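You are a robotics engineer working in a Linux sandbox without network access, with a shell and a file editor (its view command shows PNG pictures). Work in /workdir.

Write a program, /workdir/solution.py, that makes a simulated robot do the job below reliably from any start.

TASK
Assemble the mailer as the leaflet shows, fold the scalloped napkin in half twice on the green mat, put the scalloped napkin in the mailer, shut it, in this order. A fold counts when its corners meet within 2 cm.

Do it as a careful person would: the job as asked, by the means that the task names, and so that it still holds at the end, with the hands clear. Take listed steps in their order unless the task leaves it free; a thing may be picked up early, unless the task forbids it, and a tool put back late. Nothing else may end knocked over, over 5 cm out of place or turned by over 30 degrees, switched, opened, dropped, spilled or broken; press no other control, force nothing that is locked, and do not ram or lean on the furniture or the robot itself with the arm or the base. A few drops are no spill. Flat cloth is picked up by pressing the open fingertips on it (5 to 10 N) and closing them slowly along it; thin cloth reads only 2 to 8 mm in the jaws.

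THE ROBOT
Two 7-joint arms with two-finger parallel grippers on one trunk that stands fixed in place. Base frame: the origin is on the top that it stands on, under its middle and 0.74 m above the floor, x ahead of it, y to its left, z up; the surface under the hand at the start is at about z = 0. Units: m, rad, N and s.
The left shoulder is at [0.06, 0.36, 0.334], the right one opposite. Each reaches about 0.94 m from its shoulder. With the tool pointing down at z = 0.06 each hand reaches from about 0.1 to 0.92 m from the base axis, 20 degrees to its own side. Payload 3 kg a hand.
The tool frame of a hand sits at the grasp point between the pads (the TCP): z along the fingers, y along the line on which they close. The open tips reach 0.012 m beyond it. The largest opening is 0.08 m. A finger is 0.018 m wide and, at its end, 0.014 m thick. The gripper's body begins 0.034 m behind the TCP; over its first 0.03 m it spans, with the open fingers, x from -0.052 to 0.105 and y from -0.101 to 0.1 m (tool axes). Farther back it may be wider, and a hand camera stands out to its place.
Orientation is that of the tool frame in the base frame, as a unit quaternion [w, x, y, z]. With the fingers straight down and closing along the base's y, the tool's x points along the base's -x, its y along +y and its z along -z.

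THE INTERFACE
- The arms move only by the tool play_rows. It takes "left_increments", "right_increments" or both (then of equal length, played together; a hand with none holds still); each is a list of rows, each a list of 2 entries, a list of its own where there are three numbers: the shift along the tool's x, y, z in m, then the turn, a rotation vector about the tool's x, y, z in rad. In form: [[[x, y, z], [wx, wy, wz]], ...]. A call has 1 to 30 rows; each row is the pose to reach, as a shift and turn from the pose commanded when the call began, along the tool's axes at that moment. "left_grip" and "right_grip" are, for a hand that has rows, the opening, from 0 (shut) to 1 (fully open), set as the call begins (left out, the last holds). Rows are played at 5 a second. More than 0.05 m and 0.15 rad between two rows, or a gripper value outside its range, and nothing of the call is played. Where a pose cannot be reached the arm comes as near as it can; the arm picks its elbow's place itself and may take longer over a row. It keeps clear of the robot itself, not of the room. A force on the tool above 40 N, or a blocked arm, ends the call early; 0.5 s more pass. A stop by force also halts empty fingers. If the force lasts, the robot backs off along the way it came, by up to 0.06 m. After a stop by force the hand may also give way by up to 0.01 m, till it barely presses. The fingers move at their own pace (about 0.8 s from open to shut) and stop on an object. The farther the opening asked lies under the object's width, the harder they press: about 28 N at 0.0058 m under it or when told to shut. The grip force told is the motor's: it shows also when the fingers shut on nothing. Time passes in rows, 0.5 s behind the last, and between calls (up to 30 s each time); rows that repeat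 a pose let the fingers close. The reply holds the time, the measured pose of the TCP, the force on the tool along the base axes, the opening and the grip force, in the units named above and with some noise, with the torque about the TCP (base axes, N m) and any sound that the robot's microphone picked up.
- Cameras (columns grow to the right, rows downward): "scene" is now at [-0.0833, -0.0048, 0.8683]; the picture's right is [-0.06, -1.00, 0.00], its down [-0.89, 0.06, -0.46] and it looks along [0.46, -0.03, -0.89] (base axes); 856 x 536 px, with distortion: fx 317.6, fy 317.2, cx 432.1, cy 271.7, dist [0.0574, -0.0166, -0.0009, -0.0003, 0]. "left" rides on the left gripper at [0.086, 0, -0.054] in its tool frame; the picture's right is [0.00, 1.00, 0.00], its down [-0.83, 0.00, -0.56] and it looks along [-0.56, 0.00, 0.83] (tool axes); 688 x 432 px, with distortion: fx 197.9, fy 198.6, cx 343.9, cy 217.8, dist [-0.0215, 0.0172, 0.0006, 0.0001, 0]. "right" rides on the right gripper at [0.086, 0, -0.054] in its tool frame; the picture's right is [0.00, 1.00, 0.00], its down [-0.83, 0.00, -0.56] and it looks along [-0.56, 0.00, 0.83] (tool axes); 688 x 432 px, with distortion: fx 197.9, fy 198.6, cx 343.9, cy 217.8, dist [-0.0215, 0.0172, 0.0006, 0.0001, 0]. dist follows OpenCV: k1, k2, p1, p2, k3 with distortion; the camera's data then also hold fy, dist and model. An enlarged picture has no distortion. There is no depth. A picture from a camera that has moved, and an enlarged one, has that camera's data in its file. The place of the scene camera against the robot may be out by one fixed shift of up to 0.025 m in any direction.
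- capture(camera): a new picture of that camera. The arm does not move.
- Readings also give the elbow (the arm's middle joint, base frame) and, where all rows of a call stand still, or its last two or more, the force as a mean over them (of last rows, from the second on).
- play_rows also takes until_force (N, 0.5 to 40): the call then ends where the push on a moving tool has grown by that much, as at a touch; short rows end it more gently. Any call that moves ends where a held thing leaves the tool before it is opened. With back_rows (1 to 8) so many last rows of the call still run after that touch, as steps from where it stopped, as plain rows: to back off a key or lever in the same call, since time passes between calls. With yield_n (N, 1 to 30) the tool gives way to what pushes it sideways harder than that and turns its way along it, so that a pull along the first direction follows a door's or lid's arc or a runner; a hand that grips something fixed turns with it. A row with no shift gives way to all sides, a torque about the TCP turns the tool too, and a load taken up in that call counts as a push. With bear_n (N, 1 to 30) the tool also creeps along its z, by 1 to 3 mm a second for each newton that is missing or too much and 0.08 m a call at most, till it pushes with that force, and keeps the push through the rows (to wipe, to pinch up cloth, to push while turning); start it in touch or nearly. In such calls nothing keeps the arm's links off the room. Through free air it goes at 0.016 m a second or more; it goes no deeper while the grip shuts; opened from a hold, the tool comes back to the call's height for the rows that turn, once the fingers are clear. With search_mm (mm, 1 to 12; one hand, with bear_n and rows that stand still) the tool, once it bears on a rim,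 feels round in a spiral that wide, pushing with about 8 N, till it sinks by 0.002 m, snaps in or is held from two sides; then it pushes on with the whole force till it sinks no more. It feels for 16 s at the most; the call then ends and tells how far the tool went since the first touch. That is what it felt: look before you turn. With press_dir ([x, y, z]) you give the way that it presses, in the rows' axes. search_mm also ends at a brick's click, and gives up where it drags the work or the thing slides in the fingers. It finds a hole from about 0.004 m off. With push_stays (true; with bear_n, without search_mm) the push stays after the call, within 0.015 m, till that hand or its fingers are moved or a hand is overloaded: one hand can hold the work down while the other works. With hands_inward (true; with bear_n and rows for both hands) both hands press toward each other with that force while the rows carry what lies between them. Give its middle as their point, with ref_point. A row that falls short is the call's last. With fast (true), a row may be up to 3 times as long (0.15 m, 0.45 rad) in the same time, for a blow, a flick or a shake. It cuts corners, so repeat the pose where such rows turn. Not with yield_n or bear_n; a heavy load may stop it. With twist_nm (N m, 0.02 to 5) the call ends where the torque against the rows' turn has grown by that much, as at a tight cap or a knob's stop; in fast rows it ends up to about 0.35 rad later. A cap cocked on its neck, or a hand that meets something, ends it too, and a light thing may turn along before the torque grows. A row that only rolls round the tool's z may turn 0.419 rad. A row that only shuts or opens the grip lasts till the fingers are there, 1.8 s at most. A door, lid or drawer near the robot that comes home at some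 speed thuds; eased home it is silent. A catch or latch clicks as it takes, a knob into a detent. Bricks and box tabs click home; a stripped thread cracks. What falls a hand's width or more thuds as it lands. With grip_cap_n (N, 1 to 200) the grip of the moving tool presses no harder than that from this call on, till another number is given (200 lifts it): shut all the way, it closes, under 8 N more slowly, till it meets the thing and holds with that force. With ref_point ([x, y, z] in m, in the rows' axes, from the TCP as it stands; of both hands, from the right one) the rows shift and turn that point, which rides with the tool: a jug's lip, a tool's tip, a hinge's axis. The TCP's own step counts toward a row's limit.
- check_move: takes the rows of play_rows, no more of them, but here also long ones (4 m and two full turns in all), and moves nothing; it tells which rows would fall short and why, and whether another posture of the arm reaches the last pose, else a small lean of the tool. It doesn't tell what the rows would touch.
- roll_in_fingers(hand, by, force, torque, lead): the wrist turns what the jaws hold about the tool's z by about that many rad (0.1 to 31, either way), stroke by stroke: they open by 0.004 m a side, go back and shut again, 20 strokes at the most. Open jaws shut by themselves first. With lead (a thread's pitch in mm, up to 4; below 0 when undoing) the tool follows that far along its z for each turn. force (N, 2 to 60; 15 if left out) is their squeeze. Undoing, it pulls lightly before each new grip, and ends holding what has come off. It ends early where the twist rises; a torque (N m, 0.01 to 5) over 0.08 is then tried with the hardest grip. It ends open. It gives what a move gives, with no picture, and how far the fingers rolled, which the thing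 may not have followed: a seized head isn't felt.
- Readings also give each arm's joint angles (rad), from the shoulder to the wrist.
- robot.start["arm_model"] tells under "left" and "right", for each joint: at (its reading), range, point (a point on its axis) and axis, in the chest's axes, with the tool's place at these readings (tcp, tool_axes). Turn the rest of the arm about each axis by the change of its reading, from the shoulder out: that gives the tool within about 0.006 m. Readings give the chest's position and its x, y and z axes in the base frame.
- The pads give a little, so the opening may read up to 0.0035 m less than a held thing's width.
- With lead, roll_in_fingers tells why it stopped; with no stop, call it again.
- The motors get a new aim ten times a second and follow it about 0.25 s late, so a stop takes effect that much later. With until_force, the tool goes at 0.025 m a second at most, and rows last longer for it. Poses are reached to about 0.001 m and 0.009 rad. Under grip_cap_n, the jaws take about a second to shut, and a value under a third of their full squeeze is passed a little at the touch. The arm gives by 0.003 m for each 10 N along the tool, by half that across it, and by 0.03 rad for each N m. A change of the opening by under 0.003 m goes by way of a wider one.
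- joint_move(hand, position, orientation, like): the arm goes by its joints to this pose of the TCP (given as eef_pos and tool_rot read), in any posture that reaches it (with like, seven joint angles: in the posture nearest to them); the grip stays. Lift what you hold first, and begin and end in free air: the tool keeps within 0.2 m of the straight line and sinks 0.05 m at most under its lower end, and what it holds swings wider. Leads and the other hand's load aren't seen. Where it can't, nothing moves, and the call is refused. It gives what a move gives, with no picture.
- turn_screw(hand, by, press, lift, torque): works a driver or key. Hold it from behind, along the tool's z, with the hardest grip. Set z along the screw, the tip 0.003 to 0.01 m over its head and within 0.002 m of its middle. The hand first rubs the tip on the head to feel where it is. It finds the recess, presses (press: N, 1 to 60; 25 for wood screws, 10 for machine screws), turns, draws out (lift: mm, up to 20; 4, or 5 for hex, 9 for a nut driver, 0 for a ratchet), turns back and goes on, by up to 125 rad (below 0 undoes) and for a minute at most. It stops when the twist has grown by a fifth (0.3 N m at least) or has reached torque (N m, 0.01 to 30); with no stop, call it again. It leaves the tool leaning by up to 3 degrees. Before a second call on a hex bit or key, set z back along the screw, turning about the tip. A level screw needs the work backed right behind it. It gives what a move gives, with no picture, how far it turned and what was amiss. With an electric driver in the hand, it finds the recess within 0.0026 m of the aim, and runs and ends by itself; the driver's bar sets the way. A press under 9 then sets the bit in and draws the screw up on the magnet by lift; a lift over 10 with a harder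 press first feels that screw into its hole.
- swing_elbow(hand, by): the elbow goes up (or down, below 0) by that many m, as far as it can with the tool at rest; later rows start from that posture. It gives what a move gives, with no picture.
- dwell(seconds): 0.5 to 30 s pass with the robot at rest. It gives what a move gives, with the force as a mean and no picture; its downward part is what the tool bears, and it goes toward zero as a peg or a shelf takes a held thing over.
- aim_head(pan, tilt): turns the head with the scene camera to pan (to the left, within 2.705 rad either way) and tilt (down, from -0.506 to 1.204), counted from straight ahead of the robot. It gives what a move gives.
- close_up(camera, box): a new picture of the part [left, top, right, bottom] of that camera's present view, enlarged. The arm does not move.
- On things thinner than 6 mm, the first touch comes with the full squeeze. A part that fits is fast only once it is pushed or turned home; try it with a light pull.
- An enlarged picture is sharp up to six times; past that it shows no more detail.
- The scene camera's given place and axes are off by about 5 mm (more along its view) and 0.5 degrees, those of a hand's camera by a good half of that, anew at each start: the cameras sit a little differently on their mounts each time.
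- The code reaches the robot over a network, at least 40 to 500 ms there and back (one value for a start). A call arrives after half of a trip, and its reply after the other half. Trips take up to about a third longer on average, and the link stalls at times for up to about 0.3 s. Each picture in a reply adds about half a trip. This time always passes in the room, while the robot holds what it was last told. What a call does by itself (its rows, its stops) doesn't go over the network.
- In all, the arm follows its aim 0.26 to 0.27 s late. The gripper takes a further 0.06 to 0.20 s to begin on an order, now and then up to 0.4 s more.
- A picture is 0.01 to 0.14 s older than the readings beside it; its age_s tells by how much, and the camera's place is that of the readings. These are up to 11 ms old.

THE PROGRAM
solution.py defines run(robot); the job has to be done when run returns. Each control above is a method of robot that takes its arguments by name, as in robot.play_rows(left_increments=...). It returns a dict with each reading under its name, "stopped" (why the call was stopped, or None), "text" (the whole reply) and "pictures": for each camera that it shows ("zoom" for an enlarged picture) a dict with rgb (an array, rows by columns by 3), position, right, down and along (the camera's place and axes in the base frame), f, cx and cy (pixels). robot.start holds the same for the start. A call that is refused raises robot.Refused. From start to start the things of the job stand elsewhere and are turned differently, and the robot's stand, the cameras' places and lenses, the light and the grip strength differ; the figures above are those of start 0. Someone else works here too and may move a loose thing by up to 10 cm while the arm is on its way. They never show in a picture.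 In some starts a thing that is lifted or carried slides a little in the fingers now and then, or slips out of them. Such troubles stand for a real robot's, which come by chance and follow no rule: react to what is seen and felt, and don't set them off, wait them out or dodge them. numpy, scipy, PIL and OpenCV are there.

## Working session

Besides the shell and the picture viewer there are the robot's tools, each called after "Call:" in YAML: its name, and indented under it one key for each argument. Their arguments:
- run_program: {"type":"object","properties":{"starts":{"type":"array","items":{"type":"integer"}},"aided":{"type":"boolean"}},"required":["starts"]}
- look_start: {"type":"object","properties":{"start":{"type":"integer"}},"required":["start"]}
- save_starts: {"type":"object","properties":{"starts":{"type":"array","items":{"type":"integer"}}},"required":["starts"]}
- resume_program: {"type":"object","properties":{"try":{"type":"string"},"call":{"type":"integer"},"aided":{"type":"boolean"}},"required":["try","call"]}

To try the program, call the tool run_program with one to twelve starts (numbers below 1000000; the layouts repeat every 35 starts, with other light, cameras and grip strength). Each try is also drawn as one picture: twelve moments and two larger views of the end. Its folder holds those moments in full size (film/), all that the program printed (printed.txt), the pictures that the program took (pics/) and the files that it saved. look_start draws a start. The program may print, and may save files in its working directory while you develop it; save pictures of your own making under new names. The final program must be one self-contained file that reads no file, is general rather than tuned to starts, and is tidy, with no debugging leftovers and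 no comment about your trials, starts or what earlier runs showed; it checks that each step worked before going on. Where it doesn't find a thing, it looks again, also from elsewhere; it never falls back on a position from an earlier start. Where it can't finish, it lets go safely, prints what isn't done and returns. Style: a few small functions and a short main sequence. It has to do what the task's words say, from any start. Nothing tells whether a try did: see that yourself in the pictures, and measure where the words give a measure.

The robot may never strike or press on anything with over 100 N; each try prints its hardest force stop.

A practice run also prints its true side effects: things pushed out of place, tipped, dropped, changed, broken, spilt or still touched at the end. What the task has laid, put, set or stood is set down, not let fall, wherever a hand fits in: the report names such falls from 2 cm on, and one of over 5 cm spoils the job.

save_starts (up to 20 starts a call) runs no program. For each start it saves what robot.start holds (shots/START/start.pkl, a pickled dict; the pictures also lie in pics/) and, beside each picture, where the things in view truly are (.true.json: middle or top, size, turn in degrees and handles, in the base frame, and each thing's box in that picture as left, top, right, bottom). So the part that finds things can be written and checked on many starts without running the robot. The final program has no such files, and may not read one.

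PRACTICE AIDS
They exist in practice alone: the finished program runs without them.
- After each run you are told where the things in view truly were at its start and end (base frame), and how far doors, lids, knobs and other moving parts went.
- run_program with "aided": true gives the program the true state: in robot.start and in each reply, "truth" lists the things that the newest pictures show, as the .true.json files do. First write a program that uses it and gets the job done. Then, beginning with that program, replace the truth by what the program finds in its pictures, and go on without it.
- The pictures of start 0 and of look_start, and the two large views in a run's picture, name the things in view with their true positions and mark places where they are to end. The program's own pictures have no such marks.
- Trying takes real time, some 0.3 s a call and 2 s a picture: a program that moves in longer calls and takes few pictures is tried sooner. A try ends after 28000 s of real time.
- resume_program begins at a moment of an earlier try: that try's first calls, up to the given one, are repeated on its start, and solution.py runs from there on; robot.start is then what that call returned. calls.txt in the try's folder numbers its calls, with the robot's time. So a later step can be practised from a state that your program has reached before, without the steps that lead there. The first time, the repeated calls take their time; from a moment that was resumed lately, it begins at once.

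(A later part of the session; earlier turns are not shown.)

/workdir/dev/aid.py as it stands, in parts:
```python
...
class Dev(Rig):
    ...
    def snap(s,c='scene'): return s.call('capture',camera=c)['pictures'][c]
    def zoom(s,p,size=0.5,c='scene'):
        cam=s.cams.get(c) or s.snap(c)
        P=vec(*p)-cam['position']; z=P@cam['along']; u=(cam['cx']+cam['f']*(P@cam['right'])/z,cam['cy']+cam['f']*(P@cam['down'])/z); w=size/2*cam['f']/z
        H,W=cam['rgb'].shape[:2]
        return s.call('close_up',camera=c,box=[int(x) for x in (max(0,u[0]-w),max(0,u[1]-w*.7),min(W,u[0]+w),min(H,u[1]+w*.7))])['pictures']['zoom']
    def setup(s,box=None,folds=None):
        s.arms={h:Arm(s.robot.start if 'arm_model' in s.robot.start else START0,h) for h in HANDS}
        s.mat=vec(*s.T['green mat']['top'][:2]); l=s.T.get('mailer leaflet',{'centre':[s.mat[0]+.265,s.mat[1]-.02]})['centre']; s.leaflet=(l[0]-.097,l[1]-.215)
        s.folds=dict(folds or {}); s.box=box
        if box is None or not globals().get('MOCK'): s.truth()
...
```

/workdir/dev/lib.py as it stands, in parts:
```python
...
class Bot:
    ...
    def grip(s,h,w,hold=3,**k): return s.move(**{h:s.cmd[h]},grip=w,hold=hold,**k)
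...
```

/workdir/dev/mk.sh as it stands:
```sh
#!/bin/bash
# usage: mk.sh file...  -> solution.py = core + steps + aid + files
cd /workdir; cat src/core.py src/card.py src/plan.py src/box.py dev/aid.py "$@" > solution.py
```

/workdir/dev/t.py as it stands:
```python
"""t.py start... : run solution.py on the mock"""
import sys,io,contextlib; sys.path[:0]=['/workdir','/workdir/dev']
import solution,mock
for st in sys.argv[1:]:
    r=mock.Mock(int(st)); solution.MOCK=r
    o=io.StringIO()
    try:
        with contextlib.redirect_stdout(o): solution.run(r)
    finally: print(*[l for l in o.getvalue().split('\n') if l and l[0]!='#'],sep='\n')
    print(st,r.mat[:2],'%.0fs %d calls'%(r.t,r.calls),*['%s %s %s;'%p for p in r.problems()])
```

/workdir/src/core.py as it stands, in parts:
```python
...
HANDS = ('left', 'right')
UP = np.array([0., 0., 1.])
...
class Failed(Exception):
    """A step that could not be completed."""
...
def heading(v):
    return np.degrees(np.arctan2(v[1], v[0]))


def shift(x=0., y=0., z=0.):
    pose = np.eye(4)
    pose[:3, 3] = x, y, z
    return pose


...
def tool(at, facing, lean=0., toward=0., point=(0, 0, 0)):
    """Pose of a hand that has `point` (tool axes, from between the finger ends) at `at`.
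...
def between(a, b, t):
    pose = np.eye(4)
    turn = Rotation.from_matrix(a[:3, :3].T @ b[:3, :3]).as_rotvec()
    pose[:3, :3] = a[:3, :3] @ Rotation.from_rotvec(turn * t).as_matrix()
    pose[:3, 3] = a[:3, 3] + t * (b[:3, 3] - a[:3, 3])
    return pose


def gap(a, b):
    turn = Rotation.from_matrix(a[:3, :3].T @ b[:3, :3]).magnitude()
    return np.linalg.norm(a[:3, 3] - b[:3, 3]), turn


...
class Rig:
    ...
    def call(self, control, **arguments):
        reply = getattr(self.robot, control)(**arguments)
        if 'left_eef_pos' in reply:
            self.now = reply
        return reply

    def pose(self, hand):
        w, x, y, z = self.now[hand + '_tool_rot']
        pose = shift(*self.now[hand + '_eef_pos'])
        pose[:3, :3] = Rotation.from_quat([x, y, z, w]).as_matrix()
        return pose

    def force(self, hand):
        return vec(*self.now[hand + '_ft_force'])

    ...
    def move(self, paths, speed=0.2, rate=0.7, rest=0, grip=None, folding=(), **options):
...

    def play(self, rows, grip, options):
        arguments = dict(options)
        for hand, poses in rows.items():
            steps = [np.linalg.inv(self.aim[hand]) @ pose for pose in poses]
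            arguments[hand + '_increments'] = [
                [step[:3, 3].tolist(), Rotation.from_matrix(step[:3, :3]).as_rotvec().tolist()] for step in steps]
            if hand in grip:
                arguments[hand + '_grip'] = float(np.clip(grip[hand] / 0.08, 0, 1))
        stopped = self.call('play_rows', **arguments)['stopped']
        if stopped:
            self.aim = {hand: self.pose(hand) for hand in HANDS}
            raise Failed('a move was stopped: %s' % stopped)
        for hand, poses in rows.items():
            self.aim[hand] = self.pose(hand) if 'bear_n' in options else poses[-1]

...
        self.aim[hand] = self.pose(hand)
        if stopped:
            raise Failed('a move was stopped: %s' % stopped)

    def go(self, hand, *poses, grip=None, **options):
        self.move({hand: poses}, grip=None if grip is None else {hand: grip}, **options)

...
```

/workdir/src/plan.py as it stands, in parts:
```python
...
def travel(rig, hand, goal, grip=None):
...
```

```bash
cd /workdir
ls runs/038_start12/pics runs/038_start12/film; python3 - <<'EOF'
from PIL import Image
import glob
fs=sorted(glob.glob('/workdir/runs/038_start12/pics/*zoom*.png'))+sorted(glob.glob('/workdir/runs/038_start12/film/*'))[7:9]
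W=Image.new('RGB',(1400,940))
for k,f in enumerate(fs):
    i=Image.open(f).convert('RGB'); i.thumbnail((700,470)) if i.width>700 else None; W.paste(i,((k%2)*700,(k//2)*470))
W.save('/tmp/a.png')
EOF
```

```text
runs/038_start12/film:
00_0s.png
01_6s.png
02_6s.png
03_12s.png
04_19s.png
05_19s.png
06_27s.png
07_27s.png
08_33s.png
09_37s.png
10_37s.png
11_37s.png

runs/038_start12/pics:
000_left.json
000_left.png
000_right.json
000_right.png
000_scene.json
000_scene.png
012_zoom.json
012_zoom.png
022_scene.json
022_scene.png
023_zoom.json
023_zoom.png
```

View /tmp/a.png

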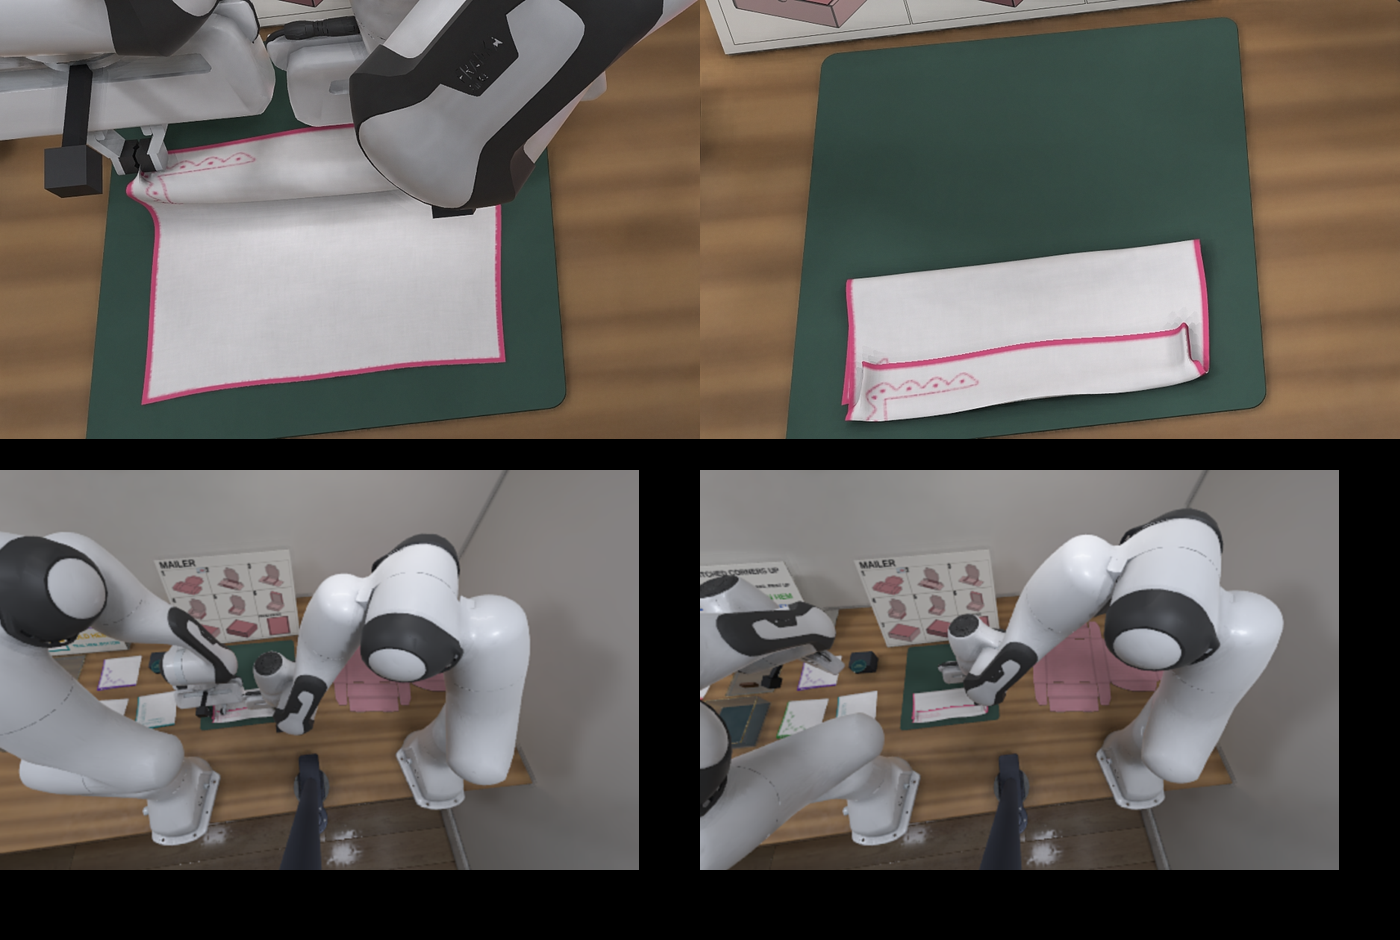

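```bash
cd /workdir
python3 - <<'EOF'
s=open('src/core.py').read()
a=s.index("    def play(self"); b=s.index("    def swing_to")
s=s[:a]+'''    def play(self, rows, grip, options, again=2):
        """Play up to 30 rows; after a jolt that has passed, the hands go on to where they were meant to."""
        arguments = dict(options)
        for hand, poses in rows.items():
            steps = [np.linalg.inv(self.aim[hand]) @ pose for pose in poses]
            arguments[hand + '_increments'] = [
                [step[:3, 3].tolist(), Rotation.from_matrix(step[:3, :3]).as_rotvec().tolist()] for step in steps]
            if hand in grip:
                arguments[hand + '_grip'] = float(np.clip(grip[hand] / 0.08, 0, 1))
        stopped = self.call('play_rows', **arguments)['stopped']
        if not stopped:
            self.aim.update({hand: self.pose(hand) if 'bear_n' in options else poses[-1]
                             for hand, poses in rows.items()})
            return
        count = len(next(iter(rows.values())))
        meant = {hand: rows.get(hand, [self.aim[hand]] * count) for hand in HANDS}
        self.aim = {hand: self.pose(hand) for hand in HANDS}
        if not again:
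            raise Failed('a move was stopped: %s' % stopped)
        row = int(np.argmin([sum(np.dot(gap(self.aim[hand], meant[hand][i]), (1, 0.1)) for hand in rows)
                             for i in range(count)]))
        back = max(gap(self.aim[hand], meant[hand][row])[0] for hand in HANDS)
        steps = np.linspace(0, 1, int(back / 0.006) + 3)[1:]
        self.play({hand: [between(self.aim[hand], meant[hand][row], t) for t in steps] for hand in HANDS}, {}, {},
                  again - 1)
        self.play({hand: poses[row:] for hand, poses in rows.items()}, grip, options, again - 1)

'''+s[b:]
open('src/core.py','w').write(s)
EOF
cat > dev/n2.py <<'EOF'
def pinch(rig, poses, opening, newtons=6):
    rig.move({h:[shift(z=0.003)@p] for h,p in poses.items()},speed=0.05,grip={h:opening for h in poses})
    rig.move({h:[shift(z=-0.002)@p] for h,p in poses.items()},speed=0.01,rest=2)
    rig.move({h:[shift(z=-0.0004*np.clip(newtons-rig.force(h)[2],-6,6))@rig.aim[h]] for h in poses},rest=1)
    rig.move({h:[rig.aim[h]] for h in poses},rest=6,grip={h:0 for h in poses})
def nap(r,tag):
    r.snap(); t=r.T['scalloped napkin']; print(tag,np.round((np.array(t['own_corners'])-[*r.mat,0])*1000).astype(int).tolist(),t.get('lies_open'),t['top_z']); return np.array(t['own_corners'])
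def run(robot):
    r=Dev(robot); r.setup(); r.swing['left']=.15
    key=int(round(heading(r.box[:,0])%360))
    two,w,c={133:(0,.035,.005),161:(1,.035,.005),200:(1,.024,.002),233:(1,.05,.008)}[key]; print('variant',two,w,c)
    C=np.array(r.T['scalloped napkin']['own_corners']); m=C.mean(0)
    get=lambda sx,sy:C[np.argmax((C-m)@[sx,sy,0])]
    A={};B={}
    for h,t in((('left',.88),('right',.12)) if two else (('right',.5),)):
        A[h]=get(-1,1)*(1-t)+get(1,1)*t+[0,-c,0]; B[h]=get(-1,-1)*(1-t)+get(1,-1)*t+[0,w/2+.003,0]; A[h][2]=B[h][2]=.004
    if not two: travel(r,'left',tool((.35,r.mat[1]+.4,.2),150))
    for h in A: travel(r,h,tool(A[h]+[0,0,.02],180),w)
    pinch(r,{h:tool(A[h],180) for h in A},w)
    P={h:[tool(A[h]+(B[h]-A[h])*u+UP*z,180,l,-90) for u,z,l in((0,.01,0),(.06,.04,0),(.25,.075,5),(.5,.085,15),(.75,.06,22),(.92,.025,22),(1,.01,22))] for h in A}
    r.move({h:p[:3] for h,p in P.items()},speed=.08); r.call('close_up',camera='right',box=[224,150,464,330])
    r.move({h:p[3:] for h,p in P.items()},speed=.08,rest=1)
    r.move({h:[r.aim[h]] for h in A},grip={h:.03 for h in A},rest=2)
    r.move({h:[shift(0,-.02,.02)@r.aim[h],shift(0,-.15,.12)@r.aim[h]] for h in A},speed=.15)
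    if two: r.go('left',tool((.4,r.mat[1]+.25,.15),180))
    r.go('right',tool((.35,r.mat[1]-.35,.2),180))
    C=nap(r,'fold1'); r.zoom(m,.45)
EOF
dev/mk.sh dev/n2.py; python3 dev/t.py 0 21 25 19 | grep calls
```

```text
0 [0.37 0.08] 29s 14 calls
21 [0.37 0.08] 33s 14 calls travel:9 arms bulge/body -0.032; travel:10 arms bulge/wrist -0.034; pinch:1 arms bulge/wrist -0.027; pinch:2 arms bulge/wrist -0.023; pinch:3 arms bulge/wrist -0.021; pinch:4 arms bulge/wrist -0.021; run:13 arms bulge/wrist -0.035; run:14 arms bulge/wrist -0.017; run:15 arms bulge/wrist 0.017; run:16 r reach -0.163; run:16 r joint4 0.046; run:16 arms bulge/wrist -0.065; run:16 r joint3 0.02; run:17 arms bulge/wrist -0.037; run:18 r reach -0.134; run:18 r joint3 0.02; run:18 r rightwall 0.004; run:18 r joint4 0.02;
25 [0.37 0.08] 32s 14 calls travel:9 arms bulge/wrist -0.041; travel:10 arms bulge/wrist -0.036; pinch:1 arms bulge/wrist -0.034; pinch:2 arms bulge/wrist -0.03; pinch:3 arms bulge/wrist -0.028; pinch:4 arms bulge/wrist -0.028; run:13 arms bulge/wrist -0.04; run:14 arms bulge/wrist -0.021; run:15 arms bulge/wrist 0.014; run:16 r reach -0.176; run:16 r joint4 0.034; run:16 arms bulge/wrist -0.074; run:16 r joint3 0.02; run:17 arms j6/body -0.042; run:18 r reach -0.139; run:18 r joint3 0.02; run:18 r rightwall 0.003; run:18 r joint4 0.02;
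19 [0.37 0.08] 32s 14 calls travel:9 arms bulge/wrist -0.044; travel:10 arms bulge/wrist -0.04; pinch:1 arms bulge/wrist -0.032; pinch:2 arms bulge/wrist -0.029; pinch:3 arms bulge/wrist -0.027; pinch:4 arms bulge/wrist -0.028; run:13 arms bulge/wrist -0.039; run:14 arms bulge/wrist -0.021; run:15 arms bulge/wrist 0.014; run:16 r reach -0.144; run:16 r joint4 0.047; run:16 arms bulge/wrist -0.056; run:16 r joint3 0.02; run:17 arms bulge/wrist -0.034; run:18 r reach -0.127; run:18 r joint3 0.02; run:18 r rightwall 0.007; run:18 r joint4 0.02;
```

```bash
cd /workdir; ls; wc -l src/*.py dev/*.py
```

```text
dev
pics
runs
shots
solution.py
src
start0
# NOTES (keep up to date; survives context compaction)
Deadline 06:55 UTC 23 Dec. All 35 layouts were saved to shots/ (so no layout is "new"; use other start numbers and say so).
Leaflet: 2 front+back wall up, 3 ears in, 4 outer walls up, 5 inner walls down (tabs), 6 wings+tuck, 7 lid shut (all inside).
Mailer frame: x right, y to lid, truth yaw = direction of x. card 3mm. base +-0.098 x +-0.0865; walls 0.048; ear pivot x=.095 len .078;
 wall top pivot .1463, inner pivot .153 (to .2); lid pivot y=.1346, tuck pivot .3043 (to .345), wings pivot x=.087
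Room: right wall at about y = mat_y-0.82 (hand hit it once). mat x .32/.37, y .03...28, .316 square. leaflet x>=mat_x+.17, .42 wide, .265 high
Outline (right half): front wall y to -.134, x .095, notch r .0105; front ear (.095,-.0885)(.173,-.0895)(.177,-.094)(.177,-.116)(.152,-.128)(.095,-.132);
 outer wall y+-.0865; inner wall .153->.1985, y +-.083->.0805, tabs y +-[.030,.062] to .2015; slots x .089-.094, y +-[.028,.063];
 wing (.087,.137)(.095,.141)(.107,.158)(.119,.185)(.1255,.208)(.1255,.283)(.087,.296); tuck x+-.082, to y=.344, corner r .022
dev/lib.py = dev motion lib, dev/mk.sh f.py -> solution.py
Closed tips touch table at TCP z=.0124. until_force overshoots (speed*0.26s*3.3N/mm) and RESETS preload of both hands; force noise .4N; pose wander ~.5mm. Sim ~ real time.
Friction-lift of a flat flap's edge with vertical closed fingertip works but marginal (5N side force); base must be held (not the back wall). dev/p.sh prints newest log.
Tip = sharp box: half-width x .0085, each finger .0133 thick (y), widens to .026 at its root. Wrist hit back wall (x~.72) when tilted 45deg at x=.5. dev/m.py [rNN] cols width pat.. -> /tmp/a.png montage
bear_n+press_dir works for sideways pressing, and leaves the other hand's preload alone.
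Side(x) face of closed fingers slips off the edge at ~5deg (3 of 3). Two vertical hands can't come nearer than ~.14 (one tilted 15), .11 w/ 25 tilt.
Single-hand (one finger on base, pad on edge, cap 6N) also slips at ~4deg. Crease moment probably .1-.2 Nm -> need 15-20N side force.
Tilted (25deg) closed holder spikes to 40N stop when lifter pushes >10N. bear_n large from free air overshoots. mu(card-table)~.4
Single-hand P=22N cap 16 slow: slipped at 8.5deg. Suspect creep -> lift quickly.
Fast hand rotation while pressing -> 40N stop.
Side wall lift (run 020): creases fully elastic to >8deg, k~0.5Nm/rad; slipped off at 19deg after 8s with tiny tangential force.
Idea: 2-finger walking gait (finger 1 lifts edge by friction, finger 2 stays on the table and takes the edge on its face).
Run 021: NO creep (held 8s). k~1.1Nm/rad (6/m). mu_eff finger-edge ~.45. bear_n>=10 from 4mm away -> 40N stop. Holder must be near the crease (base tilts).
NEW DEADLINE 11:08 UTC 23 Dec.
Runs 022/023: finger 1 corner lift works (8deg, or 15mm with base tilting), but handover to finger 2 dropped the edge twice.
Run 024: gait WORKS when preload is kept (total stiffness only ~2.3N/mm since the blank gives with the holder) -> use 3mm preload.
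Run 025 (dev/gait_ok.py): front wall to 92deg OK with gait. Yield ~0.27Nm (6N at edge) from 17deg. Springs back 92 -> 48 (no time dependence).
  187 src/box.py
   66 src/card.py
  182 src/core.py
  274 src/plan.py
   73 dev/aid.py
   29 dev/e1.py
   26 dev/e2.py
   20 dev/e3.py
   35 dev/e4.py
   23 dev/e5.py
   22 dev/e6.py
   40 dev/e7.py
   20 dev/e8.py
   44 dev/explore.py
   10 dev/f1.py
    8 dev/f2.py
    3 dev/f3.py
   40 dev/gait_ok.py
   18 dev/geo.py
  104 dev/lib.py
   17 dev/m.py
  100 dev/mock.py
   25 dev/n1.py
   27 dev/n2.py
  104 dev/place.py
   10 dev/t.py
 1507 total
```

```bash
cd /workdir; cat src/core.py src/card.py
```

```text
import cv2
import numpy as np
from scipy.spatial.transform import Rotation

HANDS = ('left', 'right')
UP = np.array([0., 0., 1.])
TIP = 0.0124          # finger ends beyond the TCP
HALF = 0.0085         # half the width of a finger
THICK = 0.0133        # thickness of a finger end
CARD = 0.003


class Failed(Exception):
    """A step that could not be completed."""


# ---------------------------------------------------------------- geometry

def vec(*values):
    return np.array(values, float)


def sin(degrees):
    return np.sin(np.radians(degrees))


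def cos(degrees):
    return np.cos(np.radians(degrees))


def wrap(degrees):
    return (degrees + 180) % 360 - 180


def heading(v):
    return np.degrees(np.arctan2(v[1], v[0]))


def shift(x=0., y=0., z=0.):
    pose = np.eye(4)
    pose[:3, 3] = x, y, z
    return pose


def spin(axis, degrees, about=(0, 0, 0)):
    pose = np.eye(4)
    pose[:3, :3] = Rotation.from_rotvec(np.radians(degrees) * vec(*axis)).as_matrix()
    pose[:3, 3] = about - pose[:3, :3] @ about
    return pose


def flat(x, y, yaw):
    return shift(x, y) @ spin(UP, yaw)


def apply(pose, points):
    return np.asarray(points, float) @ pose[:3, :3].T + pose[:3, 3]


def tool(at, facing, lean=0., toward=0., point=(0, 0, 0)):
    """Pose of a hand that has `point` (tool axes, from between the finger ends) at `at`.

    `facing` is the direction of its camera side; the wrist leans by `lean` to `toward`.
    """
    turn = spin((-sin(toward), cos(toward), 0), lean) @ spin(UP, facing) @ np.diag([1., -1, -1, 1])
    return shift(*at) @ turn @ shift(-point[0], -point[1], -point[2] - TIP)


def mirror(pose, side):
    """The same hand pose for the other side of the y axis, when `side` is -1."""
    return np.diag([side, 1, 1, 1.]) @ pose @ np.diag([1, side, 1, 1.])


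def between(a, b, t):
    pose = np.eye(4)
    turn = Rotation.from_matrix(a[:3, :3].T @ b[:3, :3]).as_rotvec()
    pose[:3, :3] = a[:3, :3] @ Rotation.from_rotvec(turn * t).as_matrix()
    pose[:3, 3] = a[:3, 3] + t * (b[:3, 3] - a[:3, 3])
    return pose


def gap(a, b):
    turn = Rotation.from_matrix(a[:3, :3].T @ b[:3, :3]).magnitude()
    return np.linalg.norm(a[:3, 3] - b[:3, 3]), turn


# ---------------------------------------------------------------- moving the arms

class Rig:
    """The robot, with the pose that each hand was last told to take."""

    def __init__(self, robot):
        self.robot = robot
        self.now = robot.start
        self.aim = {hand: self.pose(hand) for hand in HANDS}
        self.swing = {'left': 0., 'right': 0.}
        self.folds = {}

    def call(self, control, **arguments):
        reply = getattr(self.robot, control)(**arguments)
        if 'left_eef_pos' in reply:
            self.now = reply
        return reply

    def pose(self, hand):
        w, x, y, z = self.now[hand + '_tool_rot']
        pose = shift(*self.now[hand + '_eef_pos'])
        pose[:3, :3] = Rotation.from_quat([x, y, z, w]).as_matrix()
        return pose

    def force(self, hand):
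        return vec(*self.now[hand + '_ft_force'])

    def width(self, hand):
        return self.now[hand + '_gripper_width']

    def move(self, paths, speed=0.2, rate=0.7, rest=0, grip=None, folding=(), **options):
        """Lead the hands through their lists of poses together.

        `grip` maps hands to openings, `folding` creases to the angles that the move leaves them at.
        """
        self.folds.update(folding)
        paths = {hand: [self.aim[hand]] + list(path) for hand, path in paths.items()}
        rows = {hand: [] for hand in paths}
        for i in range(max(map(len, paths.values())) - 1):
            legs = {hand: (path[min(i, len(path) - 1)], path[min(i + 1, len(path) - 1)])
                    for hand, path in paths.items()}
            seconds = max(max(far / speed, turn / rate) for far, turn in (gap(*leg) for leg in legs.values()))
            count = max(1, int(np.ceil(5 * seconds - 0.01)))
            for hand, leg in legs.items():
                rows[hand] += [between(*leg, k / count) for k in range(1, count + 1)]
        rows = {hand: poses + poses[-1:] * rest for hand, poses in rows.items()}
        for first in range(0, max(map(len, rows.values())), 30):
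            self.play({hand: poses[first:first + 30] for hand, poses in rows.items()}, grip or {}, options)
            grip = None

    def play(self, rows, grip, options, again=2):
        """Play up to 30 rows; after a jolt that has passed, the hands go on to where they were meant to."""
        arguments = dict(options)
        for hand, poses in rows.items():
            steps = [np.linalg.inv(self.aim[hand]) @ pose for pose in poses]
            arguments[hand + '_increments'] = [
                [step[:3, 3].tolist(), Rotation.from_matrix(step[:3, :3]).as_rotvec().tolist()] for step in steps]
            if hand in grip:
                arguments[hand + '_grip'] = float(np.clip(grip[hand] / 0.08, 0, 1))
        stopped = self.call('play_rows', **arguments)['stopped']
        if not stopped:
            self.aim.update({hand: self.pose(hand) if 'bear_n' in options else poses[-1]
                             for hand, poses in rows.items()})
            return
        count = len(next(iter(rows.values())))
        meant = {hand: rows.get(hand, [self.aim[hand]] * count) for hand in HANDS}
        self.aim = {hand: self.pose(hand) for hand in HANDS}
        if not again:
            raise Failed('a move was stopped: %s' % stopped)
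        row = int(np.argmin([sum(np.dot(gap(self.aim[hand], meant[hand][i]), (1, 0.1)) for hand in rows)
                             for i in range(count)]))
        back = max(gap(self.aim[hand], meant[hand][row])[0] for hand in HANDS)
        steps = np.linspace(0, 1, int(back / 0.006) + 3)[1:]
        self.play({hand: [between(self.aim[hand], meant[hand][row], t) for t in steps] for hand in HANDS}, {}, {},
                  again - 1)
        self.play({hand: poses[row:] for hand, poses in rows.items()}, grip, options, again - 1)

    def swing_to(self, hand, pose, posture):
        """Go by the joints, to end in `posture`."""
        turn = np.roll(Rotation.from_matrix(pose[:3, :3]).as_quat(), 1)
        stopped = self.call('joint_move', hand=hand, position=pose[:3, 3].tolist(), orientation=turn.tolist(),
                            like=posture.tolist())['stopped']
        self.aim[hand] = self.pose(hand)
        if stopped:
            raise Failed('a move was stopped: %s' % stopped)

    def go(self, hand, *poses, grip=None, **options):
        self.move({hand: poses}, grip=None if grip is None else {hand: grip}, **options)

    def set_grip(self, hand, opening, rest=4):
        self.go(hand, self.aim[hand], grip=opening, rest=rest)

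    def press(self, hand, touching, newtons):
        """From just above, come down to the pose `touching` and keep a push there."""
        self.go(hand, shift(z=0.004) @ touching, speed=0.08)
        self.go(hand, shift(z=-0.0005 * newtons) @ touching, speed=0.01, rest=1)


# ---------------------------------------------------------------- the mailer
# Mailer frame: origin on the table under the middle of the base, x to its right, y to its lid.

WALL_Y = 0.0865       # front and back creases
WALL = 0.0475         # height of the front wall
LID_REACH = 0.2575    # from the back crease to the edge of the tuck


def both_halves(half):
    return half + [(-x, y) for x, y in half[::-1]]


def card_panels():
    """Panel name: parent, a point of its crease, the way it runs from there, flat outline."""
    panels = {
        'base': (None, (0, 0), (1, 0), both_halves([(.098, -.0865), (.098, .0865)])),
        'front': ('base', (0, -.0865), (0, -1), both_halves([(.095, -.0865), (.095, -.134), (.0105, -.134),
                                                            (.0074, -.1266), (.001, -.1235)])[::-1]),
        'back': ('base', (0, .0865), (0, 1), both_halves([(.095, .0865), (.095, .1346)])),
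        'lid': ('back', (0, .1346), (0, 1), both_halves([(.087, .1346), (.087, .3043)])),
        'tuck': ('lid', (0, .3043), (0, 1), both_halves([(.082, .3043), (.082, .322), (.079, .333),
                                                        (.071, .341), (.06, .344)]))}
    ear = [(.095, .0885), (.173, .0895), (.177, .094), (.177, .116), (.152, .128), (.095, .132)]
    sided = {
        'front ear': ('front', .095, [(x, -y) for x, y in ear]),
        'back ear': ('back', .095, ear),
        'outer': ('base', .098, [(.098, -.0865), (.1463, -.0865), (.1463, .0865), (.098, .0865)]),
        'top': ('outer', .1463, [(.1463, -.083), (.153, -.083), (.153, .083), (.1463, .083)]),
        'inner': ('top', .153, [(.153, -.083), (.1985, -.0805), (.1985, -.062), (.2015, -.06), (.2015, -.032),
                                (.1985, -.03), (.1985, .03), (.2015, .032), (.2015, .06), (.1985, .062),
                                (.1985, .0805), (.153, .083)]),
        'wing': ('lid', .087, [(.087, .137), (.095, .141), (.107, .158), (.119, .185), (.1255, .208),
                               (.1255, .283), (.087, .296)])}
    for side in (1, -1):
        for name, (parent, crease, outline) in sided.items():
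            panels[name, side] = (parent if parent in panels else (parent, side), (side * crease, 0), (side, 0),
                                  [(side * x, y) for x, y in outline])
    return panels


PANELS = card_panels()


def panel_poses(box, folds):
    """Where each panel has been taken from its flat place, with the creases at the angles `folds`."""
    poses = {None: box}
    for name, (parent, crease, way, _) in PANELS.items():
        poses[name] = poses[parent] @ spin((way[1], -way[0], 0), folds.get(name, 0), (*crease, CARD / 2))
    return poses


def card_points(box, folds, above=-1.):
    """Points spread over the card, leaving out those lower than `above`."""
    points = []
    for name, pose in panel_poses(box, folds).items():
        if name:
            rim = np.array(PANELS[name][3])
            rim = np.concatenate([np.linspace(a, b, int(np.linalg.norm(b - a) / 0.03) + 1, endpoint=False)
                                  for a, b in zip(rim, np.roll(rim, -1, 0))])
            spread = np.concatenate([rim, (rim[::2] + rim.mean(0)) / 2, [rim.mean(0)]])
            points.append(apply(pose, np.c_[spread, np.full(len(spread), CARD / 2)]))
    points = np.concatenate(points)
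    points = points[points[:, 2] > above]
    return points[np.unique(np.round(points / 0.012), axis=0, return_index=True)[1]]
```

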